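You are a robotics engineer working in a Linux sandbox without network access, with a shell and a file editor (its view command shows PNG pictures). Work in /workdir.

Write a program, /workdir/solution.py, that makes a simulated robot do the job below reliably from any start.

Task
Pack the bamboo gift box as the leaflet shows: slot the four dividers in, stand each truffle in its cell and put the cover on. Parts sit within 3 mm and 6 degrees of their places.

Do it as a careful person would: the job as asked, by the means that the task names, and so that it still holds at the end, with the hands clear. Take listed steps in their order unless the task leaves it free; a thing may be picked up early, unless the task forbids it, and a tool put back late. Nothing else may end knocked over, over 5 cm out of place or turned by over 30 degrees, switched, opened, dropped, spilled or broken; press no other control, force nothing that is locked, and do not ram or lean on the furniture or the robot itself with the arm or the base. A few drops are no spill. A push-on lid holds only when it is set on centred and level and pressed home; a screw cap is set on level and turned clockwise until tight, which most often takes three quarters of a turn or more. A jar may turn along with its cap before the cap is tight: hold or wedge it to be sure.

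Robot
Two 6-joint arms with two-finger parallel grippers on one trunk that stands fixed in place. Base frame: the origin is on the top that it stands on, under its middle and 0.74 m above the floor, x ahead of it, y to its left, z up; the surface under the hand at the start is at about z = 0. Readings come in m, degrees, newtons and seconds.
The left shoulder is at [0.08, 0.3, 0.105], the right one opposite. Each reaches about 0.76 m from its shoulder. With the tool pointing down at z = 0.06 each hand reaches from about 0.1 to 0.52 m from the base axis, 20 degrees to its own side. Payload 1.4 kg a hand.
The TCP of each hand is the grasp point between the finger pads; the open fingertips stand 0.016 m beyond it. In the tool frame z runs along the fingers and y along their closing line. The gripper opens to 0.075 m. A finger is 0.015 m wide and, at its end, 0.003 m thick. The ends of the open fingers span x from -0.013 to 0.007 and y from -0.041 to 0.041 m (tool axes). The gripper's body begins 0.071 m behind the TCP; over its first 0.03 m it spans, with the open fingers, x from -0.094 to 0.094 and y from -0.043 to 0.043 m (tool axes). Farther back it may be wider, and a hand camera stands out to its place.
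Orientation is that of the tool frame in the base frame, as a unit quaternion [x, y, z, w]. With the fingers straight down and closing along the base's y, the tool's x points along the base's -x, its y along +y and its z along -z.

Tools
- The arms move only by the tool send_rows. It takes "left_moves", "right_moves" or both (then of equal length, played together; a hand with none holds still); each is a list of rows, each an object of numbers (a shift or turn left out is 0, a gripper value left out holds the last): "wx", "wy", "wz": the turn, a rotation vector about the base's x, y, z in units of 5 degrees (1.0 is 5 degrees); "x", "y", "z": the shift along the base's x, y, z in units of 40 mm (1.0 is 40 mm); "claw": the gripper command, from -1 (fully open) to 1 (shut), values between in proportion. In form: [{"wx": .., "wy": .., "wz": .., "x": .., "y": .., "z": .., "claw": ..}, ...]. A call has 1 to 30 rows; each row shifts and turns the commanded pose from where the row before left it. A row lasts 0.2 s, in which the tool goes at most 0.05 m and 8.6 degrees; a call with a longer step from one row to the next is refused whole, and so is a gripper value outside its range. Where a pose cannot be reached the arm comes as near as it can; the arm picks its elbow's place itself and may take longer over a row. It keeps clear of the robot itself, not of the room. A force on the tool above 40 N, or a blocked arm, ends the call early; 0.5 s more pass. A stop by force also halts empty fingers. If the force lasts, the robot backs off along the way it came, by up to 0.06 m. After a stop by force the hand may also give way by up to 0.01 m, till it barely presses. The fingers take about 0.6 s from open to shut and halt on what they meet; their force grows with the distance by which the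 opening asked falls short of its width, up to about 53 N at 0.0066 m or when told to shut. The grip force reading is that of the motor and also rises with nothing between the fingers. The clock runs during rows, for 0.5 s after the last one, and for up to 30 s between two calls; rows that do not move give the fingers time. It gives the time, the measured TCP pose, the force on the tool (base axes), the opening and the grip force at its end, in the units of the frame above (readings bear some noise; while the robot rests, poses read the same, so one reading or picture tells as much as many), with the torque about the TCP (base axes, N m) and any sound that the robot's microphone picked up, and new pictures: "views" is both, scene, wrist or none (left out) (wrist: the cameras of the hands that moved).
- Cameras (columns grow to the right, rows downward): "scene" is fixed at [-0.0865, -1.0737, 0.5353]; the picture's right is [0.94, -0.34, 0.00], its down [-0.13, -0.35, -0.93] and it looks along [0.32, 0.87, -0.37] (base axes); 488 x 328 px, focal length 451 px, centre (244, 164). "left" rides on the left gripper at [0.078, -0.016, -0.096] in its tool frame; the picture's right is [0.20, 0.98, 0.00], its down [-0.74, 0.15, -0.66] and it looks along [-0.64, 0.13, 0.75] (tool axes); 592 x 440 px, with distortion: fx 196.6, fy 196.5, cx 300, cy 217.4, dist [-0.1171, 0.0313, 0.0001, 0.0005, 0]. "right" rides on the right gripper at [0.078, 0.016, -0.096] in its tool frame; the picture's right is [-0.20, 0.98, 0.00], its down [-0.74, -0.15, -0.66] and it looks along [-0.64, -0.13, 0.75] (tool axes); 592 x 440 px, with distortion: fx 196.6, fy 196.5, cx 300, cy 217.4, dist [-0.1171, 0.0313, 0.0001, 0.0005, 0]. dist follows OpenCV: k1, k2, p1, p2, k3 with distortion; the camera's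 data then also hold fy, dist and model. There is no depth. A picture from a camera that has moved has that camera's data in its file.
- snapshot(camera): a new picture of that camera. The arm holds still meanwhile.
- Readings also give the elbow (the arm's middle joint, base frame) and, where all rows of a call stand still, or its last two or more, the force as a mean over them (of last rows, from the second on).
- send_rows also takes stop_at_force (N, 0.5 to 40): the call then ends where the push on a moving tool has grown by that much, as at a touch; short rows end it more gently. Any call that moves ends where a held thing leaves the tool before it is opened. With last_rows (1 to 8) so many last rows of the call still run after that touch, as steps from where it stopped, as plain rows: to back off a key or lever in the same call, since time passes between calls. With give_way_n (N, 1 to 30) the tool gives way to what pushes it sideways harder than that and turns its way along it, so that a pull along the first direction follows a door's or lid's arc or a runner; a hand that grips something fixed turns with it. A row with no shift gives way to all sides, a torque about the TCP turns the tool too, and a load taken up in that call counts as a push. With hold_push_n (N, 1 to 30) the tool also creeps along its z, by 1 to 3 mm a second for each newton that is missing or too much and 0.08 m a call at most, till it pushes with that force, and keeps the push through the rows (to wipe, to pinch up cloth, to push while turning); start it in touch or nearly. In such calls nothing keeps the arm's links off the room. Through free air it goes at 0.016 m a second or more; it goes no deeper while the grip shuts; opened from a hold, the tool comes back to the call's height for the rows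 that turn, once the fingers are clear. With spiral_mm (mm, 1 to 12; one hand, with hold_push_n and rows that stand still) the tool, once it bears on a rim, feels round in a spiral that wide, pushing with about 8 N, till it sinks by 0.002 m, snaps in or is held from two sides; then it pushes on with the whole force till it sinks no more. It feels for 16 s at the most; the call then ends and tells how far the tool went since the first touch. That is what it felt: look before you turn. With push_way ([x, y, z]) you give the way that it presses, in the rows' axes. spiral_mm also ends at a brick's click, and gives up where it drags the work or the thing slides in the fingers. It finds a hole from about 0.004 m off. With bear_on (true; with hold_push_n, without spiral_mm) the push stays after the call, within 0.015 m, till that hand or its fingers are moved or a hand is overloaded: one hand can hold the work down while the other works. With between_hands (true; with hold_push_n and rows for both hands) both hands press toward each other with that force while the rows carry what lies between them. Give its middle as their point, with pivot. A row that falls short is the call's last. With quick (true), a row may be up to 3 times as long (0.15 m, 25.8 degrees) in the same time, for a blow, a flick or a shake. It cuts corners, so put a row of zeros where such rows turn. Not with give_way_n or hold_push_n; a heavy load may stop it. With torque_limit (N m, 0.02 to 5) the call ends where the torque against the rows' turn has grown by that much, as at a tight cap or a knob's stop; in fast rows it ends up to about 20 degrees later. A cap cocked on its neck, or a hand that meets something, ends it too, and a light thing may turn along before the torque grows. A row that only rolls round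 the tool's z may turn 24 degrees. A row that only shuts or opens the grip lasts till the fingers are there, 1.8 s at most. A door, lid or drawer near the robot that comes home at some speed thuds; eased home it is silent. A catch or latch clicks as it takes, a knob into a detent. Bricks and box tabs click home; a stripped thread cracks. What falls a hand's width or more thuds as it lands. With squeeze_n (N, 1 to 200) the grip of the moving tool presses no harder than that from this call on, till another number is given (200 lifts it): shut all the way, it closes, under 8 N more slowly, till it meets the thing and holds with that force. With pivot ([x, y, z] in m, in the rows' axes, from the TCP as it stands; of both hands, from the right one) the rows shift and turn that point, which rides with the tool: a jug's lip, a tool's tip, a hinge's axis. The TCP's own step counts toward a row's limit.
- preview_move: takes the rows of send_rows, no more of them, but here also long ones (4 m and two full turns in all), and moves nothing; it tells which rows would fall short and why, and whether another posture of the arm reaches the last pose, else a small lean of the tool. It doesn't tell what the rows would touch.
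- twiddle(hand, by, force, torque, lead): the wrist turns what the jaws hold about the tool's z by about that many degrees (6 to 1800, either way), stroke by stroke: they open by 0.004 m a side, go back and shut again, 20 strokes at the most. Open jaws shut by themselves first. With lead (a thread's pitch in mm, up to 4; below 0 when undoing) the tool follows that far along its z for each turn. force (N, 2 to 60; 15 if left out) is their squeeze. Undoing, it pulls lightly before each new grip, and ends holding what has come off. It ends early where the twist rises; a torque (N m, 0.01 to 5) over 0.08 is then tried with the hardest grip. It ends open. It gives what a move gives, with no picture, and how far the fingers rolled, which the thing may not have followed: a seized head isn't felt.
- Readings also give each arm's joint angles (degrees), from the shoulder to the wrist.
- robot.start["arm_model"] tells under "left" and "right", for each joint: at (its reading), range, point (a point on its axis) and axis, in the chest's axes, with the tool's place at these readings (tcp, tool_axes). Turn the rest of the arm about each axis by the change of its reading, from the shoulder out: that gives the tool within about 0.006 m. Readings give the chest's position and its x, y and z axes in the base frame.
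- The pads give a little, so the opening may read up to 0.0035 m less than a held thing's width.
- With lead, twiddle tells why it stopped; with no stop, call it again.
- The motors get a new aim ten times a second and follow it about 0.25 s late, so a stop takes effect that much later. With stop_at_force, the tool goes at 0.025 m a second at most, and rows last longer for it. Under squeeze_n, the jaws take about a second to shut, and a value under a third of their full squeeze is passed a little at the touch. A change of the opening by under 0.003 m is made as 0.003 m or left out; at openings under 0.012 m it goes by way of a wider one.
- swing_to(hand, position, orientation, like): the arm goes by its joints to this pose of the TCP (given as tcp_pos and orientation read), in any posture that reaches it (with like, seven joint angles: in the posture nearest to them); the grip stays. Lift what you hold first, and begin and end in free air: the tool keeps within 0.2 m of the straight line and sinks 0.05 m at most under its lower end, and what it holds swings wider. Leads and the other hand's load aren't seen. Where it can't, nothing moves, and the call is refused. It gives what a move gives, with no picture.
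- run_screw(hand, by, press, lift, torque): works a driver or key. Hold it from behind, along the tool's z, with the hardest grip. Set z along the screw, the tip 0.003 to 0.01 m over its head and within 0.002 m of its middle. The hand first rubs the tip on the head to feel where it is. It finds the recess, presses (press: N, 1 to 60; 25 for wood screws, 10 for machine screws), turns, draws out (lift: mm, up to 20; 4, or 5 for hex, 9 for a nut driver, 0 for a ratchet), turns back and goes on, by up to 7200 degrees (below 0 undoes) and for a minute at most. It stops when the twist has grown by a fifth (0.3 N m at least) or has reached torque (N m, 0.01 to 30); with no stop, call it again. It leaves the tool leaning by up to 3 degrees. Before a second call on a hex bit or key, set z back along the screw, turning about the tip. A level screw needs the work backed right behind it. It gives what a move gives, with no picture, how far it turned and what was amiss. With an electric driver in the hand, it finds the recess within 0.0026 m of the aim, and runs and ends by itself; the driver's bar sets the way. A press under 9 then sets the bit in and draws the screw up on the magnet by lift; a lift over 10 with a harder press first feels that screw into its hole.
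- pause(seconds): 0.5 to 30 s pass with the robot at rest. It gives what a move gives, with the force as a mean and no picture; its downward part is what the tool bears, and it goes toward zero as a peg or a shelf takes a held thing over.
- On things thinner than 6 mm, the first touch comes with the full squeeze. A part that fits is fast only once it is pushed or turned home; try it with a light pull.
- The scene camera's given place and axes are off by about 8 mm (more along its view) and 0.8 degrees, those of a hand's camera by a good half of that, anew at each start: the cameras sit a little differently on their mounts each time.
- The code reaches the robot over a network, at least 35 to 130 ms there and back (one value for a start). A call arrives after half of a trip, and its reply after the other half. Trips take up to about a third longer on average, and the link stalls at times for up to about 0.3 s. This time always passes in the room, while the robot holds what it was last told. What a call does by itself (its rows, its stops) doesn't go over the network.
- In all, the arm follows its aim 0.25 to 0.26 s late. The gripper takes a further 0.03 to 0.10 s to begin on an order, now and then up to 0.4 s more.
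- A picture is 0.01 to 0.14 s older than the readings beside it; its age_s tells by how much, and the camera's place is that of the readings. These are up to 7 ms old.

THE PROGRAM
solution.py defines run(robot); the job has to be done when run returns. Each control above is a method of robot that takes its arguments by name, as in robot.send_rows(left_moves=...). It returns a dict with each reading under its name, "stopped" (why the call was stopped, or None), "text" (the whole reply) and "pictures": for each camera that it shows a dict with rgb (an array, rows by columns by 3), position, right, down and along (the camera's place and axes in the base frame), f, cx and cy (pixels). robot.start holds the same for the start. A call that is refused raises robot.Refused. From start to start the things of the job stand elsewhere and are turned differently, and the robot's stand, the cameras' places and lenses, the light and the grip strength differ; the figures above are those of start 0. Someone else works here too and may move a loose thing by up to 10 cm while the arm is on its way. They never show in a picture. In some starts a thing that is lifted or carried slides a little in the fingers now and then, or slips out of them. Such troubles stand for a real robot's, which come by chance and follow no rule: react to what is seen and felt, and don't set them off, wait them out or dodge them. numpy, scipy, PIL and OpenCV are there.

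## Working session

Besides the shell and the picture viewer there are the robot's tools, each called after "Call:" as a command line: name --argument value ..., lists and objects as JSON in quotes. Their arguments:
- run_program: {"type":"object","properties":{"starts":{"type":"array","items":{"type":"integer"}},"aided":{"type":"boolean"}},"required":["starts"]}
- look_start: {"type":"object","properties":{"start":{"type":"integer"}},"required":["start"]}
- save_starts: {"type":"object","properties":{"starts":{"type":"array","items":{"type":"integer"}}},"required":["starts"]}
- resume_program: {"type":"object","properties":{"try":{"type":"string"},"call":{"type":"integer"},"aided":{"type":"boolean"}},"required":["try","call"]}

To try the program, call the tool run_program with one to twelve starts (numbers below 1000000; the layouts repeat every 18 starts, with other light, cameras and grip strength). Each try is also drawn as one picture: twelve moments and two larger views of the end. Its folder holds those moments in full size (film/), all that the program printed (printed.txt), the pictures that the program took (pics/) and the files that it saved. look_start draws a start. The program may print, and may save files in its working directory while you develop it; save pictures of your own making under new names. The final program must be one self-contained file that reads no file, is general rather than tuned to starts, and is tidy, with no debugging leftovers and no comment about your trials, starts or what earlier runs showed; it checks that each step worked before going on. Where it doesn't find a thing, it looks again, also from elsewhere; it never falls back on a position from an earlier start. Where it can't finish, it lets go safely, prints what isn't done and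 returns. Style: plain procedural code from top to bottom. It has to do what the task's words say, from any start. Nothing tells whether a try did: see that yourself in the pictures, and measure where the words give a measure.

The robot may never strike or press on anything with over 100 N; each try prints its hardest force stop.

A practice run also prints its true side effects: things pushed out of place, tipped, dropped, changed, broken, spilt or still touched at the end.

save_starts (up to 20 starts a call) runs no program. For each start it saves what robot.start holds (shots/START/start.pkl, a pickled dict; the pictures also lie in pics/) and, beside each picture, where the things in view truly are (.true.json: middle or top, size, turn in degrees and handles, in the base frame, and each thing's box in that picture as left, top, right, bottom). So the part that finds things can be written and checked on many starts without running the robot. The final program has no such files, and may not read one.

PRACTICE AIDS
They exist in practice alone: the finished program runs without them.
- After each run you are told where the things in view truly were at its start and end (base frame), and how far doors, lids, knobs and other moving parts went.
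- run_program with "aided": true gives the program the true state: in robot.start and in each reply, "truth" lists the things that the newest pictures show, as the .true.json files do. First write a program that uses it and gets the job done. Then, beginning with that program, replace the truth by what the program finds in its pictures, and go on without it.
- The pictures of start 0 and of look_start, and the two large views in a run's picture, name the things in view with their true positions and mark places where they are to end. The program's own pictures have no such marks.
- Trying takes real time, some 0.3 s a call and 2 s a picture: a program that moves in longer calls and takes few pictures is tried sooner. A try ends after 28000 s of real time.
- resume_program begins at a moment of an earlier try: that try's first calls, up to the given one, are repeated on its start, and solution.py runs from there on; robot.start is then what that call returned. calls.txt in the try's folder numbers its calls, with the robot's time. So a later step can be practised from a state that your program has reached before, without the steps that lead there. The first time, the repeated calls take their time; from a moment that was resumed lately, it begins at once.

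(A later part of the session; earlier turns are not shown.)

```bash
cd /workdir/dev; cat p/h_plan.py p/i_strip.py p/k_cover.py p/m_main.py; cat dbg.py e8.py e10.py an.py
```

```text
# ---------------------------------------------------------------- choosing how to take a thing and set it down

def room_at(points, but=None):
    """How far points are from all that stands on the table, but for one thing."""
    gaps = [norm(points[..., :2], axis=-1) - np.where(points[..., 2] < 0.06, 0.062, 0.045),
            leaflet_gap(points), gap_to(solids("box"), place_of("box"), points), gap_to(SLATE, place_of("slate"), points)]
    if but != "stand":
        gaps.append(gap_to([block((-78, 78), (-72, 72), (0, 32 if WORLD["waiting"] else 22), OTHER)], place_of("stand"), points))
    if but != "cover":
        gaps.append(gap_to([block((-88, 88), (-88, 88), (0, 44), OTHER), block((-14, 14), (-14, 14), (0, 64), OTHER)],
                           place_of("cover"), points))
    gaps += [norm(points - one["middle"], axis=-1) - 18 * MM for one in WORLD["loose"] if one is not but]
    return np.min(gaps, 0)


def awkwardness(hand, poses, way, width, but=None, floor=0.0):
    """A cost for each tool pose, which is come at from the pose that way(poses) gives; infinite where it can't be done."""
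    poses = np.array(poses)
    angles, margin = solve(hand, poses)
    margin = np.minimum(margin, solve(hand, way(poses))[1])
    cost, fit = np.full(len(poses), np.inf), margin > 2 * DEG
    if fit.any():
        points = hand_points(np.array([poses[fit], way(poses[fit])]), width)
        room = np.minimum(room_at(points, but), points[..., 2] - floor).min((0, 2))
        cost[fit] = (np.arccos(np.clip(-poses[fit, 2, 2], -1, 1)) / (20 * DEG) + np.abs(angles[fit, 5]) / (180 * DEG)
                     + 2 * ramp(margin[fit], 12 * DEG, 0) + ramp(radius_of(hand, poses[fit, :3, 3]), 0.4, 0.5)
                     + 2 * ramp(room, 8 * MM, 0) + 10 * ramp(room, 0, -2 * MM))
        cost[fit] = np.where(room > -2 * MM, cost[fit], np.inf)
    return cost


def from_over(poses):
    return shift(z=28 * MM) @ poses


def from_behind(poses):
    return poses @ shift(z=-35 * MM)


def can_get_to(hand, goal):
    """Asks the robot whether the arm gets there without meeting the robot itself."""
    park(HANDS[hand == "left"])
    arm = ARMS[hand]
    poses = way_to(hand, arm["angles"], solve(hand, goal)[0][0], 35 * MM)[::-4][::-1]
    rows = rows_along(np.concatenate([[links(hand, arm["aim"], true=False)[-1]], poses]))
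    return "last pose" not in WORLD["robot"].preview_move(**{hand + "_moves": rows})["text"]


def easiest(costs, what):
    """Where in an array of costs the least one lies."""
    costs = np.array(costs)
    if not np.isfinite(costs.min()):
        raise Trouble("there is no way to " + what)
    return np.unravel_index(costs.argmin(), costs.shape)
# ---------------------------------------------------------------- the dividers
# A divider's frame lies in the middle of its top edge, with x along it.

STRIP_LEANS = np.array([0, 10, 20, 30]) * DEG
JIGGLE = np.array([(0, 0, 18), (0.8, 0.5, 17.2), (-0.8, -0.5, 16.5), (1.5, -0.6, 15.8), (-1.5, 0.6, 15.1),
                   (2, 0, 14.4), (-1.5, 0, 13.6), (0.5, -0.8, 12.6), (0, 0.6, 11.4)]) * MM
JIGGLE_HOME = np.array([(0.8, -0.4, 8), (-0.8, 0.4, 6), (0, 0, 3), (0, 0, -0.5)]) * MM


def strip_hold(lean):
    return pointing((-3 * MM, 0, -12 * MM), 0, lean) @ shift(z=-16 * MM)


def either_end(seat):
    return np.array([seat, seat @ shift(yaw=np.pi)])


def strip_costs(hand, name, seat, hold):
    return awkwardness(hand, place_of(name) @ either_end(seat) @ hold, from_over, 12 * MM, name)


def notch_evidence(picture, y):
    """How much the top edge of a divider in the stand differs from itself where its notches would be."""
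    points = [[(side * (PITCH / 2 + step) + x, y, STAND_TOP) for x in (-MM, 0, MM)] for step in (-9 * MM, 0, 9 * MM) for side in (-1, 1)]
    pixels, good = in_view(picture, apply(expect(picture, "stand")[0], points))
    inner, notch, outer = np.log(sample(picture["image"], pixels).mean(1) + 0.03).reshape(3, 2, 3)
    good = good.reshape(3, 2, 3).all((0, 2))
    return np.minimum(norm(notch - inner, axis=1), norm(notch - outer, axis=1)) @ good / max(good.sum(), 1)


def held_strip(picture, hold):
    """The tool's pose in the frame of the divider that it holds over the box, where its near end shows against the wood."""
    camera, cell = hold @ ARMS[picture["hand"]]["eye"], 0.25 * MM
    colours, _, places = from_above(picture, camera, 0, (-STRIP_HALF, 0), 30 * MM, cell)
    corners = np.array([(x, y, z) for x in (-STRIP_HALF, 0) for y in (-1.5 * MM, 1.5 * MM) for z in (0, -STRIP_HEIGHT)])
    corners += (camera[:3, 3] - corners) * corners[:, 2:] / (corners[:, 2:] - camera[2, 3])
    hull = cv2.convexHull(((corners - places[0, 0])[:, :2] / cell).round().astype(np.int32))
    shape = blur(cv2.fillConvexPoly(np.zeros(colours.shape[:2], np.uint8), hull, 1), 2)
    warm, red = hues(colours[84:157])
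    fits = cv2.matchTemplate(ramp(red, 0.2, 0.07) * ramp(warm, 0.03, 0.12), shape[96:145, 96:168], cv2.TM_CCOEFF_NORMED)
    if fits.max() < 0.55:
        raise Trouble("the divider isn't to be seen in the hand")
    aside, along_it = (np.unravel_index(fits.argmax(), fits.shape) - np.array([12, 96])) * cell
    return shift(-along_it, -0.5 * aside, 0, 0.35 * aside / STRIP_HALF) @ hold


def strip_rise(picture, seat):
    """How far a divider's pale top edge stands above its seat, toward either end."""
    heights, pose = np.arange(-12, 26, 0.5) * MM, expect(picture, "box")[0] @ seat
    points = [[[((x + step) * MM, 0, z) for step in range(-8, 9, 2)] for z in heights] for x in (-44, 44)]
    wood = ramp(hues(sample(picture["image"], project(picture, apply(pose, points))))[1], 0.05, 0.2).mean(2)
    steps, eye = gaussian_filter1d(wood, 3, order=1, mode="nearest"), inv(pose)[:3, 3]
    if steps.max(1).min() < 0.025:
        raise Trouble("a divider is neither in the stand nor in its slots")
    return heights[steps.argmax(1)] - 1.5 * MM * eye[2] / abs(eye[1])


def view_strip(hand, seat):
    """Looks at a divider in the box from the side."""
    views = np.array([seat @ pointing((0, 0, 60 * MM), yaw * DEG) for yaw in (70, 90, 110, -70, -90, -110)])
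    views = np.array([eased(hand, view) for view in place_of("box") @ views])
    travel(hand, views[easiest(awkwardness(hand, views, np.copy, 15 * MM), "look at the divider")], 0.08)
    return locate(hand, "box")


def lift_strip(hand, name, rest, seat):
    """Takes a divider from the stand or the box, and gives the tool's pose in its frame."""
    lean, end = easiest([strip_costs(hand, name, rest, hold) + strip_costs(hand, "box", seat, hold).min()
                         for hold in map(strip_hold, STRIP_LEANS)], "carry a divider to its slots")
    hold = strip_hold(STRIP_LEANS[lean])
    grasp = either_end(rest)[end] @ hold
    travel(hand, place_of(name) @ grasp)
    grip(hand, 19 * MM)
    close_in(hand, name, shift(z=22 * MM) @ grasp, 1.5 * MM)
    close_in(hand, name, grasp, MM, 6 * MM)
    take(hand, "divider", (1.2 * MM, 4.5 * MM), 200)
    check_hold()
    move(hand, shift(z=15 * MM) @ tool_pose(hand), stride=6 * MM)
    loosen(name, 2 * MM, DEG)
    rise(hand)
    check_hold()
    return hold


def level_strip(hand, goal):
    """A divider that caught on a wall has turned in the fingers; pressed on the walls beside its slots, it comes level."""
    move(hand, shift(z=34 * MM) @ goal, stride=6 * MM)
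    aside = shift(*12 * MM * goal[:3, 1])
    for height in (34, 24, 20, 17, 15, 13, 11):
        if height > 16 or not presses(hand):
            move(hand, shift(z=height * MM) @ aside @ goal, stride=4 * MM)


def slot_in(hand, seat, hold):
    """Lowers the divider that the hand holds into its slots in the box, jiggling it as its ends enter them."""
    seat = either_end(seat)[easiest(strip_costs(hand, "box", seat, hold), "reach the divider's slots")]
    travel(hand, place_of("box") @ seat @ hold)
    locate(hand, "box")
    hold = held_strip(close_in(hand, "box", seat @ shift(z=36 * MM) @ hold, 1.5 * MM), hold)
    close_in(hand, "box", seat @ shift(z=21 * MM) @ hold, 0.8 * MM, 6 * MM)
    for offset in JIGGLE:
        move(hand, place_of("box") @ seat @ shift(*offset) @ hold, stride=3 * MM)
    check_hold()
    close_in(hand, "box", seat @ shift(z=10 * MM) @ hold, 1.5 * MM, 4 * MM)
    for offset in JIGGLE_HOME:
        if not presses(hand):
            move(hand, place_of("box") @ seat @ shift(*offset) @ hold, stride=3 * MM)
    if (tool_pose(hand) - seat @ hold)[2, 3] > 4 * MM:
        level_strip(hand, place_of("box") @ seat @ hold)
        raise Trouble("the divider doesn't go down into its slots")
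    let_go(hand, 15 * MM)
    move(hand, shift(z=25 * MM) @ tool_pose(hand), stride=6 * MM)
    loosen("box", 2 * MM, DEG)


def put_divider():
    """The first two dividers go in with their notches up, the other two across them."""
    k, hand = WORLD["slotted"], nearer_hand(place_of("stand")[:3, 3])
    seat = shift(yaw=k // 2 * np.pi / 2) @ shift(0, (k % 2 - 0.5) * PITCH, RIM)
    if len(WORLD["waiting"]) + k == len(STAND_SLOTS):
        picture = visit(hand, "stand")
        y = max(WORLD["waiting"], key=lambda y: notch_evidence(picture, y))
        hold = lift_strip(hand, "stand", shift(0, y, STAND_TOP), seat)
        WORLD["waiting"].remove(y)
        try:
            insist(lambda: slot_in(hand, seat, hold), hand)
        except Trouble:
            WORLD["waiting"] += [y] * holding()
            raise
    for allowed in (2.5 * MM, 3.5 * MM, 5 * MM):
        rise_now = strip_rise(view_strip(hand, seat), seat).mean()
        if rise_now < allowed:
            WORLD["slotted"] += 1
            return
        hold = lift_strip(hand, "box", shift(z=rise_now) @ seat, seat)
        insist(lambda: slot_in(hand, seat, hold), hand)
# ---------------------------------------------------------------- the cover
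# The cover's frame lies in the middle of its lower edge.

KNOB_GRIP, CARRY = 46 * MM, 0.125
COVER_CORNERS = np.array([(x, y, 0) for x in (-84, 84) for y in (-84, 84)]) * MM


def seats_for(hold):
    return np.array([shift(z=FLOOR, yaw=quarter * np.pi / 2) @ hold for quarter in range(4)])


def seat_costs(hand, hold):
    return awkwardness(hand, place_of("box") @ seats_for(hold), lambda poses: shift(z=45 * MM) @ poses, 30 * MM, "cover")


def see_cover(picture, guess):
    """The cover's pose in the camera's frame near a guess, or None."""
    pivot = adjoint(shift(z=KNOB_GRIP + 5 * MM))
    for scale in (1, 3):
        spread = pivot @ np.diag(scale * np.r_[[3 * MM] * 3, 3 * DEG, 3 * DEG, 5 * DEG]) ** 2 @ pivot.T
        seen, support, _ = track(picture, guess, COVER, spread)
        if support > 0.45:
            return seen
    return None


def held_cover(picture, hold):
    """The tool's pose in the frame of the cover that it holds."""
    check_hold()
    eye = ARMS[picture["hand"]]["eye"]
    seen = see_cover(picture, inv(hold @ eye))
    if seen is None:
        raise Trouble("the cover isn't to be seen in the hand")
    return inv(eye @ seen)


def cover_on_box(hand):
    """The cover's pose in the frame of the box, or None if it isn't there."""
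    picture = visit(hand, "box")
    box = expect(picture, "box")[0]
    seen = see_cover(picture, box @ shift(z=FLOOR))
    return None if seen is None or (inv(box) @ seen)[2, 3] < 0 else inv(box) @ seen


def lift_cover(hand, name, rest):
    """Takes the cover by its knob from where it rests in that thing's frame, and gives the tool's pose in its frame."""
    options = np.array([pointing((0, 0, KNOB_GRIP), yaw, lean * DEG) @ shift(z=-16 * MM)
                        for lean in (0, 10, 18, 24, 30, 36) for yaw in YAWS])
    costs = awkwardness(hand, place_of(name) @ rest @ options, from_behind, WIDE, "cover", rest[2, 3] + COVER_TOP)
    costs = [cost + seat_costs(hand, hold).min() if np.isfinite(cost) else cost for cost, hold in zip(costs, options)]
    hold = options[easiest(costs, "carry the cover to the box")]
    travel(hand, place_of(name) @ rest @ from_behind(hold), 0.11)
    grip(hand, WIDE)
    close_in(hand, name, rest @ from_behind(hold), 2 * MM)
    close_in(hand, name, rest @ hold, 1.2 * MM, 6 * MM)
    take(hand, "cover", (8 * MM, 26 * MM), 25)
    check_hold()
    level = raised(tool_pose(hand), CARRY)
    rise(hand, CARRY)
    if name == "cover":
        move(hand, eased(hand, drawn_in(hand, level)), stride=25 * MM)
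    return held_cover(look(hand), hold)


def lower_cover(hand, hold):
    """Lowers the cover that the hand holds over the walls of the box, watching that no corner stays behind."""
    quarter, = easiest(seat_costs(hand, hold), "reach the box with the cover")
    travel(hand, place_of("box") @ seats_for(hold)[quarter], CARRY)
    hold = held_cover(locate(hand, "box"), hold)
    for height, within in ((45, 2), (30, 1), (22, 0.7), (14, 1), (7, 2), (-0.5, 3)):
        picture = close_in(hand, "box", shift(z=height * MM) @ seats_for(hold)[quarter], within * MM, 6 * MM)
        hold = held_cover(picture, hold)
        if height < 20 and apply(tool_pose(hand) @ inv(hold), COVER_CORNERS)[:, 2].max() > FLOOR + (height + 5) * MM:
            raise Trouble("the cover doesn't go down over the box")


def put_cover():
    """Puts the cover on, or sees that it is home; one that rides on the walls is lifted and put on afresh."""
    hand = nearer_hand(place_of("cover")[:3, 3])
    rest = cover_on_box(hand) if WORLD["cover"] == "on" else None
    if rest is None:
        visit(hand, "cover")
        hold = lift_cover(hand, "cover", np.eye(4))
    elif apply(rest, COVER_CORNERS)[:, 2].max() > FLOOR + 7 * MM:
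        hold = lift_cover(hand, "box", rest)
    else:
        WORLD["cover"] = "home"
        return
    WORLD["cover"] = "on"
    insist(lambda: lower_cover(hand, hold), hand, CARRY)
    let_go(hand, WIDE)
    move(hand, eased(hand, from_behind(tool_pose(hand))), stride=10 * MM)
    rise(hand, CARRY)
# ---------------------------------------------------------------- the job

def look_around():
    """Finds all the things, and learns from them how each arm truly sits."""
    pictures, needed = [], ("box", "stand", "cover")
    for hand in HANDS:
        own = survey(hand)
        find_fingertips(own)
        for name in needed:
            if (name == "box" or name not in WORLD["found"]) and not study(own, name):
                study(survey(hand), name)
        pictures += own
        WORLD["leaflet"] = leaflet_at(*search("leaflet", pictures)[0][1:])
    for name in needed:
        if name not in WORLD["found"]:
            raise Trouble("the %s is not to be found" % name)
    list_truffles(pictures)


def keep_at(step, done, turns):
    """Repeats a step till its work is done; after trouble it lets go and starts the step afresh."""
    for _ in range(turns):
        try:
            step()
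        except Trouble as trouble:
            print("Starting a step afresh, as", trouble)
            give_back()
        if done():
            return
    raise Trouble("a step has failed too often")


def run(robot):
    set_up(robot)
    try:
        look_around()
        keep_at(put_divider, lambda: WORLD["slotted"] == len(STAND_SLOTS), 10)
        keep_at(put_truffle, lambda: len(WORLD["filled"]) == len(CELLS), 28)
        keep_at(put_cover, lambda: WORLD["cover"] == "home", 6)
    except (Trouble, robot.Refused) as trouble:
        print("Giving up, as", trouble)
    try:
        give_back()
        for hand in HANDS:
            park(hand)
    except (Trouble, robot.Refused) as trouble:
        print("The hands aren't drawn back, as", trouble)
    if WORLD["cover"] == "home":
        print("The box is packed.")
    else:
        print("Not done: %d of the dividers, %d of the truffles and the cover."
              % (len(STAND_SLOTS) - WORLD["slotted"], len(CELLS) - len(WORLD["filled"])))
import pickle, time
np.set_printoptions(precision=1, suppress=True, linewidth=200)
LOG=[]
def show(x):
    x=np.asarray(x); x=untwist(x) if x.ndim==2 else x
    return np.r_[x[:3]*1e3,x[3:]/DEG].round(1)
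def keep(tag,hand,picture,**k):
    LOG.append(dict(tag=tag,hand=hand,pic={**{a:b for a,b in picture.items() if a not in('image','mask','rgb')},'png':cv2.imencode('.png',picture['rgb'][:335],[cv2.IMWRITE_PNG_COMPRESSION,1])[1].tobytes()},cam=links(hand)[7],tool=tool_pose(hand),width=ARMS[hand]['width'],truth=WORLD['truth'],angles=ARMS[hand]['angles'].copy(),time=WORLD['reply']['time_s'],call=len(CALLS)-1,world={a:__import__('copy').deepcopy(WORLD.get(a)) for a in('waiting','slotted','filled','loose','taken','leaflet','spread')},**k))
CALLS=[]
class Tap:
    def __init__(s,r): s.r=r; s.start=r.start; s.Refused=r.Refused; WORLD['truth']=r.start.get('truth'); CALLS.append(('start',{},r.start))
    def __getattr__(s,n):
        def f(**k):
            try: a=getattr(s.r,n)(**k)
            except s.r.Refused as e: CALLS.append((n,k,str(e))); raise
            if a.get('truth'): WORLD['truth']=a['truth']
            b=dict(a)
            if 'pictures' in b: b['pictures']={c:{x:y for x,y in p.items() if x!='rgb'} for c,p in b['pictures'].items()}
            CALLS.append((n,k,b)); return a
        return f
def save():
    for k in range(0,len(LOG),50): pickle.dump(LOG[k:k+50],open('log%02d.pkl'%(k//50),'wb'))
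    pickle.dump(CALLS,open('calls.pkl','wb'))
def truths(name=None):
    for r in (WORLD['truth'],WORLD['robot'].start['truth']):
        a=[t for t in r if name is None or name in t['name']]
        if a: return a
def spy():
    G=globals(); tr,lk,mv=track,look,move
    def track2(picture,guess,blocks,spread):
        r=tr(picture,guess,blocks,spread); OUT.write(f"   track n{len(blocks)} pic{picture.get('id')} sup {r[1]:.2f} innov {show(inv(guess)@r[0])}\n"); return r
    def look2(hand):
        p=lk(hand); p['id']=len(LOG); import sys; keep(sys._getframe(1).f_code.co_name+'<'+sys._getframe(2).f_code.co_name+'<'+sys._getframe(3).f_code.co_name,hand,p,state=WORLD['state'].copy(),eye=ARMS[hand]['eye']); return p
    def move2(hand,goal,*a,**k):
        n=len(CALLS); ok=mv(hand,goal,*a,**k); r=WORLD['reply']; import sys
        OUT.write(f"t{r['time_s']} c{len(CALLS)-1} {sys._getframe(1).f_code.co_name} {hand} x{len(CALLS)-n} to {goal[:3,3]*1e3} miss {show(inv(tool_pose(hand))@goal)} F{r[hand+'_wrist_force']} w{r[hand+'_grip_width']*1e3:.1f} {r['stopped'] or ''} {'OOR' if 'out of reach' in r['text'] else ''}\n"); OUT.flush(); return ok
    st=see_truffle
    def see2(picture,kind,near,*a,**k):
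        r=st(picture,kind,near,*a,**k); import sys; who=sys._getframe(1).f_code.co_name
        if who!='spot_truffles':
            OUT.write(f"   {who} {kind} pic{picture.get('id')} "+(f"{r['middle']*1e3} d{(r['middle']-near)*1e3} tilt {tilt_of(r['axis'])/DEG:.0f} s{r['score']:.2f}" if r else 'None')+'\n')
            LOG[picture['id']].setdefault('seen',[]).append((who,kind,near,r))
        return r
    gr=grip
    def grip2(hand,width,**k):
        gr(hand,width,**k); OUT.write(f"t{WORLD['reply']['time_s']} c{len(CALLS)-1} grip {hand} {width*1e3:.0f} -> {ARMS[hand]['width']*1e3:.1f} force {WORLD['reply'][hand+'_gripper_force']}\n")
    do,sc=dot_off,see_in_cell
    def do2(picture,cell,hang=0):
        r=do(picture,cell,hang); OUT.write(f"   dot_off {cell} hang {hang*1e3:.1f} pic{picture.get('id')} {r*1e3} true {true_off(cell)}\n"); return r
    def sc2(picture,cell):
        r=sc(picture,cell); OUT.write(f"   in_cell {cell} pic{picture.get('id')} off {r[1]*1e3:.1f} {(apply(inv(place_of('box')),r[0]['middle'])-cell_middle(cell))*1e3 if r[0] else None} true {true_off(cell)}\n"); return r
    sr,hs,cb=strip_rise,held_strip,cover_on_box
    def sr2(picture,seat):
        r=sr(picture,seat); OUT.write(f"   strip_rise pic{picture.get('id')} {r*1e3}\n"); LOG[picture['id']]['seat']=seat; return r
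    def hs2(picture,hold):
        r=hs(picture,hold); OUT.write(f"   held_strip pic{picture.get('id')} {show(r@inv(hold))}\n"); return r
    def cb2(hand):
        r=cb(hand); OUT.write(f"   cover_on_box {None if r is None else show(r)}\n"); return r
    G.update(dot_off=do2,see_in_cell=sc2,strip_rise=sr2,held_strip=hs2,cover_on_box=cb2)
    G.update(track=track2,look=look2,move=move2,see_truffle=see2,grip=grip2)
OUT=open('trace.txt','w')
def say(*a): print(*a); print('>>>',*a,file=OUT); OUT.flush()
def tpose(t):
    return shift(*t['centre'],t['yaw']*DEG)
def verdict(): print('done',WORLD['slotted'],len(WORLD['filled']),WORLD.get('cover'),'calls',len(CALLS),'pics',len(LOG),'cpu',round(time.process_time()))
_print=print
def print(*a,**k):
    _print(*a,**k)
    if 'file' not in k: _print('>>>',*a,file=OUT); OUT.flush()
def say(*a): print(*a)

def true_off(cell):
    T=WORLD['truth']
    if not T: return None
    b=[t for t in T if 'gift' in t['name']]; u=[t for t in T if 'truffle' in t['name']]
    if not b or not u: return None
    yaw=b[0]['yaw']*DEG; yaw=yaw_of(place_of('box'))+wrap(yaw-yaw_of(place_of('box')),np.pi/2)
    B=shift(*b[0]['centre'][:2],0,yaw); d=[apply(inv(B),t['centre'])-cell_middle(cell) for t in u]; k=np.argmin(norm(d,axis=1))
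    return f"{d[k]*1e3} tilt {u[k].get('tilt')}"
run0=run
def run(robot):
    spy()
    try: run0(Tap(robot))
    finally: save()
    verdict()
import numpy as np
def run(robot):
    h='right'; S={}; rng=np.random.default_rng(1)
    def g(w,**k):
        r=robot.send_rows(**{h+'_moves':[{"claw":1-w/37.5}]},**k); S['w'],S['f']=r[h+'_grip_width']*1e3,r[h+'_gripper_force']
    out=[]; s=1
    for i in range(150):
        g(33+rng.random()*3)
        if i%4==3: robot.send_rows(**{h+'_moves':[{"y":s*(0.1 if i>3 else 0.05)}]}); s=-s
        g(29,squeeze_n=200); limit=28.4
        for n in range(40):
            if S['w']<limit: g(S['w']+3)
            else:
                g(S['w']-2.7,squeeze_n=1)
                if S['f']>1.5 or S['w']<22: break
                limit=min(limit,S['w']+2.5)
        out.append('%.1f/%.1f/%d'%(S['w'],S['f'],n+1))
        if S['w']<22: break
    print(len(out),*out); g(41)
import sys,pickle,glob; sys.path.insert(0,'/workdir/dev')
from mont import mont
import numpy as np
np.set_printoptions(precision=1, suppress=True, linewidth=200)
for f in sorted(glob.glob('/workdir/dev/p/[a-y]_*.py')): exec(compile(open(f).read(),f,'exec'))
def log(run): return [e for f in sorted(glob.glob(glob.glob(f'/workdir/runs/{run}*')[0]+'/log*.pkl')) for e in pickle.load(open(f,'rb'))]
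def show(x):
    x=np.asarray(x); x=untwist(x) if x.ndim==2 else x
    return np.r_[x[:3]*1e3,x[3:]/DEG].round(1)
def crop(im,uv,r):
    u,v=np.round(uv).astype(int); return cv2.copyMakeBorder(im,200,200,200,200,0)[max(v+200-r,0):v+200+r,max(u+200-r,0):u+200+r]
class Pic(dict):
    def __missing__(s,k):
        if k=='rgb':
            im=cv2.imdecode(np.frombuffer(s['png'],np.uint8),1); return np.vstack([im,np.zeros((440-len(im),)+im.shape[1:],np.uint8)])
        if k=='image':
            if len(Pic.live)>20: Pic.live.pop(0).pop('image',None)
            m=s.get('mask'); prepare(s); Pic.live.append(s)
            if m is not None: s['mask']=m
            return s['image']
        if k=='mask': mask_hand(s); return s['mask']
        raise KeyError(k)
Pic.live=[]
def pad(x): return np.r_[x,np.zeros(SIZE-len(x))]
def load(run):
    """set the library up on a recorded run; returns the log with pictures in the library's form"""
    C=pickle.load(open(glob.glob(f'/workdir/runs/{run}*/calls.pkl')[0],'rb'))
    class R: start=C[0][2]
    set_up(R); L=log(run)
    for e in L:
        if 'pic' in e: e['pic']=Pic(e['pic'],hand=e['hand'],angles=e['angles'],width=e['width']); e['state']=pad(e['state'])
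    return L
def masked(p,sc=1):
    im=(255*(p['rgb']/255.)**.7).astype(np.uint8); m=p['mask'].astype(np.uint8); im[m!=cv2.erode(m,np.ones((3,3)))]=(0,255,0); return im
def scatter(x,y,c=None,W=240,H=200,xr=None,yr=None,t=''):
    im=np.full((H,W,3),255,np.uint8); xr=xr or (min(x),max(x)); yr=yr or (min(y),max(y))
    f=lambda a,b:(int((a-xr[0])/(xr[1]-xr[0])*(W-10)+5),int(H-5-(b-yr[0])/(yr[1]-yr[0])*(H-10)))
    cv2.line(im,f(xr[0],0),f(xr[1],0),(150,)*3); cv2.line(im,f(0,yr[0]),f(0,yr[1]),(150,)*3); im[0]=im[:,0]=0
    for i,(a,b) in enumerate(zip(x,y)): k=i/len(x) if c is None else c[i]; cv2.circle(im,f(a,b),2,(int(255*k),0,int(255*(1-k))),-1)
    cv2.putText(im,t+' y%.2f..%.2f'%yr,(30,12),0,.4,(0,0,0)); return im
```

```bash
cd /workdir; ls runs | tail -20; grep -vE 'track n|swing|slot_in|rise ' runs/029_start3/trace.txt | awk '/inspect/{f=1} f' | head -110 | cut -c1-190
```

```text
029_start3
030_start1
030_start5
030_start7
031_start3
032_start3
033_start3
034_start3
035_start3
036_start0
036_start1
036_start12
036_start2
036_start22
036_start3
036_start4
036_start6
036_start7
036_start8
037_start3
   inspect white pic67 [ 420.5 -409.8   14. ] d[-0.5 -0.3  0. ] tilt 0 s1.50
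t295.2 c252 grip right 41 -> 41.0 force 0.1
t296.4 c253 pick_truffle right x1 to [ 419.1 -409.4   73.5] miss [-0.1  0.   0.5 -0.   0.1 -0.1] F[3.8, -1.6, 1.3] w41.0  
   see_again white pic68 [ 422.7 -410.1   14. ] d[ 2.2 -0.3 -0. ] tilt 0 s1.33
t300.5 c258 pick_truffle right x4 to [ 421.3 -409.7   61.5] miss [-0.7  0.1 -0.8  0.  -0.3 -0. ] F[5.8, -2.4, 0.2] w41.0  
   see_again white pic69 [ 422.7 -409.3   14. ] d[-0.1  0.8  0. ] tilt 0 s1.35
t303.3 c261 pick_truffle right x2 to [ 421.2 -408.9   26.5] miss [ 0.4  0.  -0.3 -0.1  0.1  0.1] F[3.6, -2.3, 1.3] w41.0  
   see_again white pic70 [ 424.  -408.8   14. ] d[ 1.3  0.6 -0. ] tilt 0 s1.68
t304.5 c263 grip right 31 -> 31.0 force 0.0
t305.5 c264 grip right 24 -> 25.3 force 1.8
t306.2 c265 grip right 30 -> 30.2 force 0.1
t307.3 c266 grip right 24 -> 24.3 force 5.2
t308.9 c267 pick_truffle right x1 to [ 421.6 -409.1   60.4] miss [-0.4  0.8 -2.7  0.1 -0.1 -0.2] F[0.1, 0.7, -2.5] w24.3  
t315.9 c271 close_in right x1 to [311.6 -20.9  64.2] miss [-0.9  0.7 -0.3  0.1 -0.1  0.4] F[3.5, 4.9, 0.2] w24.3  
t317.1 c273 close_in right x1 to [311.6 -20.5  64.2] miss [ 0.6  0.8  0.5 -0.1  0.1 -0.1] F[-1.9, -2.4, -1.9] w24.3  
t318.3 c275 close_in right x1 to [310.9 -20.2  64.2] miss [ 0.1  1.2  0.7 -0.2 -0.1  0. ] F[-0.5, -0.2, -0.5] w24.3  
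t320.5 c278 close_in right x2 to [310.4 -20.2  64.2] miss [-0.9  0.2 -0.1  0.  -0.1 -0.1] F[-1.4, -3.2, -1.4] w24.3  
t323.5 c281 close_in right x2 to [310.5 -20.2  38.2] miss [ 0.3  0.1  0.8 -0.  -0.  -0. ] F[-1.7, -1.2, 0.7] w24.3  
t324.7 c283 close_in right x1 to [310.5 -20.1  38.2] miss [ 0.5  0.   1.1 -0.1 -0.  -0. ] F[-1.2, -2.6, 0.8] w24.3  
t326.6 c285 set_in_cell right x1 to [310.3 -20.   31.7] miss [-0.1  0.9 -0.1 -0.   0.  -0.1] F[-0.6, -0.1, 0.8] w24.3  
   dot_off (-1, 0) hang 0.0 pic78 [ 0.7 -1.2] true [-0.  -1.1  1. ] tilt 1
t327.8 c287 grip right 31 -> 31.2 force 0.0
   dot_off (-1, 0) hang 0.0 pic79 [ 1.1 -1.5] true [ 1.  -1.2  0. ] tilt 0
t328.8 c289 grip right 31 -> 31.2 force 0.0
t329.7 c290 grip right 24 -> 24.8 force 3.2
t331.6 c292 close_in right x2 to [309.  -17.9  37.3] miss [ 0.  -0.5 -0.4  0.1 -0.  -0.1] F[-1.4, -2.5, 0.1] w24.8  
t332.8 c294 close_in right x1 to [308.4 -17.5  37.3] miss [-0.2  0.  -0.5  0.1 -0.1 -0. ] F[-0.1, -2.4, -1.2] w24.8  
t334.4 c296 set_in_cell right x1 to [308.2 -17.4  30.8] miss [ 0.6  0.6  0.8 -0.1  0.3 -0.1] F[1.7, 1.7, 3.8] w24.8  
   dot_off (-1, 0) hang 0.0 pic82 [-1.   0.9] true [-1.   0.9  0. ] tilt 0
t335.5 c298 grip right 31 -> 30.7 force 0.0
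   dot_off (-1, 0) hang 0.0 pic83 [-1.   1.1] true [-1.   0.9  0. ] tilt 0
t337.3 c300 check_cell right x1 to [308.5 -16.9  59.6] miss [-0.3 -0.4 -1.4  0.2  0.1 -0. ] F[1.4, 0.3, -2.5] w30.7  
   see_in_cell white pic84 [308.7 -16.6  22. ] d[-1.   1.2 -0. ] tilt 0 s2.04
   in_cell (-1, 0) pic84 off 1.5 [-0.9  1.2 -0. ] true [-1.   0.9  0. ] tilt 0
   inspect dark pic85 [ 340.7 -380.6   13. ] d[-0.4  1.5  0. ] tilt 89 s1.62
t348.3 c308 grip right 41 -> 40.8 force 0.1
t349.5 c309 pick_truffle right x1 to [ 340.  -401.6   67.7] miss [ 0.2 -0.8  0.5 -0.1 -0.  -0.3] F[3.4, -3.5, -1.1] w40.8  
   see_again dark pic86 [ 340.9 -381.2   13. ] d[ 0.2 -0.6  0. ] tilt 89 s1.58
t350.8 c311 pick_truffle right x1 to [ 340.2 -402.1   55.7] miss [-0.4 -0.5  0.1  0.2  0.   0.1] F[-0.4, 1.6, 1.1] w40.8  
   see_again dark pic87 [ 340.8 -382.2   13. ] d[-0.1 -1.   0. ] tilt 89 s1.58
t352.8 c314 pick_truffle right x2 to [ 340.1 -403.2   55.7] miss [-0.7 -0.6  0.1  0.  -0.1  0. ] F[1.8, -1.4, 0.1] w40.8  
   see_again dark pic88 [ 340.6 -383.    13. ] d[-0.2 -0.8  0. ] tilt 89 s1.59
t355.6 c317 pick_truffle right x2 to [ 340.5 -387.5   24.8] miss [ 0.7 -0.1 -0.9 -0.2  0.2  0. ] F[1.4, -2.8, 0.0] w40.8  
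   see_again dark pic89 [ 340.8 -380.6   13.1] d[0.2 2.3 0.1] tilt 89 s1.56
t356.9 c319 grip right 31 -> 30.7 force 0.0
t358.2 c320 grip right 24 -> 24.5 force 3.6
t359.7 c321 pick_truffle right x1 to [ 338.6 -402.1   55.2] miss [ 0.3  1.4 -2.1 -0.3 -0.   0.2] F[1.2, 0.3, -1.1] w24.5  
t369.4 c326 set_aside right x2 to [196.1 -56.7  55.9] miss [-0.3 -0.3 -0.7 -0.2  0.3 -0.1] F[-2.6, -2.9, -3.2] w24.5  
t371.5 c328 set_aside right x1 to [196.1 -56.7  27.9] miss [-1.6 -0.4 -0.4  0.2 -0.1  0.1] F[0.0, -0.8, 2.0] w24.5  
t372.5 c329 grip right 41 -> 41.5 force 0.0
t374.0 c330 set_aside right x1 to [184.8 -75.9  53.8] miss [ 1.4 -1.6 -0.4  0.3  0.4  0.4] F[0.4, 0.1, -2.9] w41.5  
   inspect dark pic91 [200.2 -58.7  14. ] d[ 0.2 -8.7  0. ] tilt 0 s2.10
t380.4 c337 grip right 41 -> 41.5 force 0.1
t381.5 c338 pick_truffle right x1 to [199.4 -60.   73.5] miss [ 0.1  0.6  0.6  0.2 -0.  -0.2] F[-1.2, -0.3, 1.9] w41.5  
   see_again dark pic92 [200.4 -58.1  14. ] d[ 0.2  0.6 -0. ] tilt 0 s2.06
t383.0 c340 pick_truffle right x1 to [199.6 -59.4  61.5] miss [ 0.8 -0.3  0.1  0.2  0.1 -0. ] F[0.6, 0.6, 1.9] w41.5  
   see_again dark pic93 [200.2 -58.   14. ] d[-0.2  0.1  0. ] tilt 0 s2.05
t385.0 c342 pick_truffle right x1 to [199.5 -59.3  26.5] miss [ 0.2 -0.6  1.1  0.2  0.2 -0. ] F[0.5, -0.7, 1.2] w41.5  
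   see_again dark pic94 [199.9 -57.7  14. ] d[-0.3  0.4  0. ] tilt 0 s1.98
t386.4 c344 grip right 31 -> 31.5 force 0.1
t387.3 c345 grip right 24 -> 24.8 force 2.2
t388.9 c346 pick_truffle right x1 to [199.8 -59.3  62. ] miss [-0.2 -0.1 -0.8 -0.  -0.4  0. ] F[-0.2, 0.4, -2.8] w24.8  
t395.2 c351 close_in right x2 to [311.9 -67.2  65.5] miss [ 0.5 -0.7 -0.2 -0.   0.1 -0.4] F[3.0, 2.0, 1.8] w24.8  
t397.3 c353 close_in right x1 to [311.8 -66.8  39.5] miss [ 0.9 -0.3  0.2 -0.1 -0.1  0.3] F[-0.9, -1.0, 2.1] w24.8  
t400.4 c357 close_in right x3 to [311.5 -66.2  39.5] miss [ 0.1  0.9 -0.7 -0.2 -0.1  0. ] F[0.1, -0.4, -1.4] w24.8  
t402.0 c359 set_in_cell right x1 to [311.3 -66.   33. ] miss [-0.4 -0.3  1.2  0.   0.1  0. ] F[2.8, 1.4, 2.8] w24.8  
   dot_off (-1, -1) hang 0.6 pic99 [-3.  -0.1] true [-0.9 -0.1  0. ] tilt 0
t403.2 c361 close_in right x1 to [313.7 -65.3  39.5] miss [-0.9  0.2  0.1  0.1  0.1 -0. ] F[-4.2, -2.8, -0.4] w24.8  
t404.4 c363 close_in right x1 to [313.9 -65.8  39.5] miss [-0.9 -0.2 -0.2  0.1  0.1  0. ] F[-3.4, -2.0, -1.5] w24.8  
t405.6 c365 close_in right x1 to [314.5 -66.3  39.5] miss [-0.1 -0.1  0.4  0.2  0.2 -0.1] F[-4.5, -2.6, -1.3] w24.8  
t407.6 c367 set_in_cell right x1 to [314.6 -66.6  33. ] miss [-0.1 -1.1  1.3 -0.1 -0.   0. ] F[-0.6, -0.1, 3.1] w24.8  
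   dot_off (-1, -1) hang 0.6 pic103 [-0.3  0.4] true [2.2 0.8 0. ] tilt 0
t408.8 c369 grip right 31 -> 30.7 force 0.1
   dot_off (-1, -1) hang 0.0 pic104 [0.5 0.1] true [2.2 0.8 0. ] tilt 0
t410.6 c371 check_cell right x1 to [314.6 -65.9  60.8] miss [ 0.5  0.4 -1.1  0.  -0.1 -0. ] F[0.5, 0.6, -2.3] w30.7  
   see_in_cell dark pic105 [315.3 -66.8  22. ] d[1.7 0.3 0. ] tilt 0 s1.95
   in_cell (-1, -1) pic105 off 1.8 [1.7 0.3 0. ] true [2.2 0.8 0. ] tilt 0
   inspect pink pic106 [ 291.3 -257.1   20. ] d[-2.1  0.6  0. ] tilt 0 s2.10
   inspect dark pic106 [ 292.2 -314.    20. ] d[-1.4  1.2  0. ] tilt 0 s2.09
t417.7 c379 grip right 41 -> 40.8 force 0.1
t418.8 c380 pick_truffle right x1 to [ 290.7 -314.    79.5] miss [ 0.2 -0.2  1.9  0.2  0.2  0. ] F[-0.2, -1.1, 0.9] w40.8  
   see_again dark pic107 [ 292.7 -313.4   20. ] d[ 0.6  0.6 -0. ] tilt 0 s2.06
t420.3 c382 pick_truffle right x1 to [ 291.2 -313.4   67.5] miss [ 0.2 -0.9 -0.   0.2  0.5  0.1] F[0.3, -1.1, 1.7] w40.8  
   see_again dark pic108 [ 292.7 -313.4   20. ] d[-0.1  0.1  0. ] tilt 0 s2.04
t422.3 c384 pick_truffle right x1 to [ 291.2 -313.4   32.5] miss [ 0.1 -0.9 -0.8  0.1 -0.1  0.2] F[-0.6, -1.1, 2.6] w40.8  
   see_again dark pic109 [ 292.9 -313.4   20. ] d[ 0.3 -0.   0. ] tilt 0 s1.91
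t423.6 c386 grip right 31 -> 28.8 force 0.1
t424.3 c387 grip right 24 -> 25.0 force 1.1
t425.2 c388 grip right 30 -> 30.0 force 0.0
t426.1 c389 grip right 24 -> 24.0 force 5.3
t428.4 c391 pick_truffle right x2 to [ 291.  -312.6   65.7] miss [-1.7 -0.7 -1.   0.  -0.5  0. ] F[0.3, 0.2, -1.7] w24.0  
>>> Starting a step afresh, as the truffle isn't between the fingers
t433.8 c398 grip right 32 -> 32.0 force 0.0
   inspect white pic125 [ 169.7 -296.4   14. ] d[-1.1 -0.   0. ] tilt 0 s1.51
t495.8 c439 grip right 41 -> 41.0 force 0.1
t496.9 c440 pick_truffle right x1 to [ 168.3 -296.    73.5] miss [-0.1 -0.2  3.4 -0.1 -0.5  0.2] F[1.9, -1.2, 1.9] w41.0  
   see_again white pic126 [ 170.2 -296.9   14. ] d[ 0.5 -0.4  0. ] tilt 0 s1.13
t500.1 c444 pick_truffle right x3 to [ 168.8 -296.5   61.5] miss [-0.1  0.5  0.   0.1 -0.1 -0.2] F[0.6, 1.7, 1.8] w41.0  
   see_again white pic127 None
>>> Starting a step afresh, as a white truffle has moved
   inspect pink pic143 [ 291.1 -257.5   20. ] d[ 0.5 -0.5 -0. ] tilt 0 s2.10
   inspect dark pic143 [ 296.8 -312.7   20. ] d[1.5 1.4 0. ] tilt 0 s1.90
t559.9 c484 grip right 41 -> 41.0 force 0.0
t561.0 c485 pick_truffle right x1 to [ 289.6 -257.9   79.5] miss [ 0.3 -0.4 -0.3 -0.1  0.2 -0.2] F[0.2, -0.4, 2.0] w41.0  
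   see_again pink pic144 [ 291.6 -256.8   20. ] d[0.5 0.7 0. ] tilt 0 s2.10
t563.5 c488 pick_truffle right x2 to [ 290.1 -257.2   67.5] miss [-0.6  0.3 -0.3 -0.1 -0.  -0.1] F[-1.3, 0.0, -0.6] w41.0  
   see_again pink pic145 [ 291.5 -256.9   20. ] d[-0.1 -0.   0. ] tilt 0 s2.10
t565.5 c490 pick_truffle right x1 to [ 290.  -257.2   32.5] miss [-0.8 -0.3  0.4 -0.   0.1  0. ] F[-0.3, -0.1, 1.7] w41.0  
   see_again pink pic146 [ 291.6 -256.9   20. ] d[ 0.1 -0.   0. ] tilt 0 s2.05
t567.0 c492 grip right 31 -> 31.0 force 0.1
```

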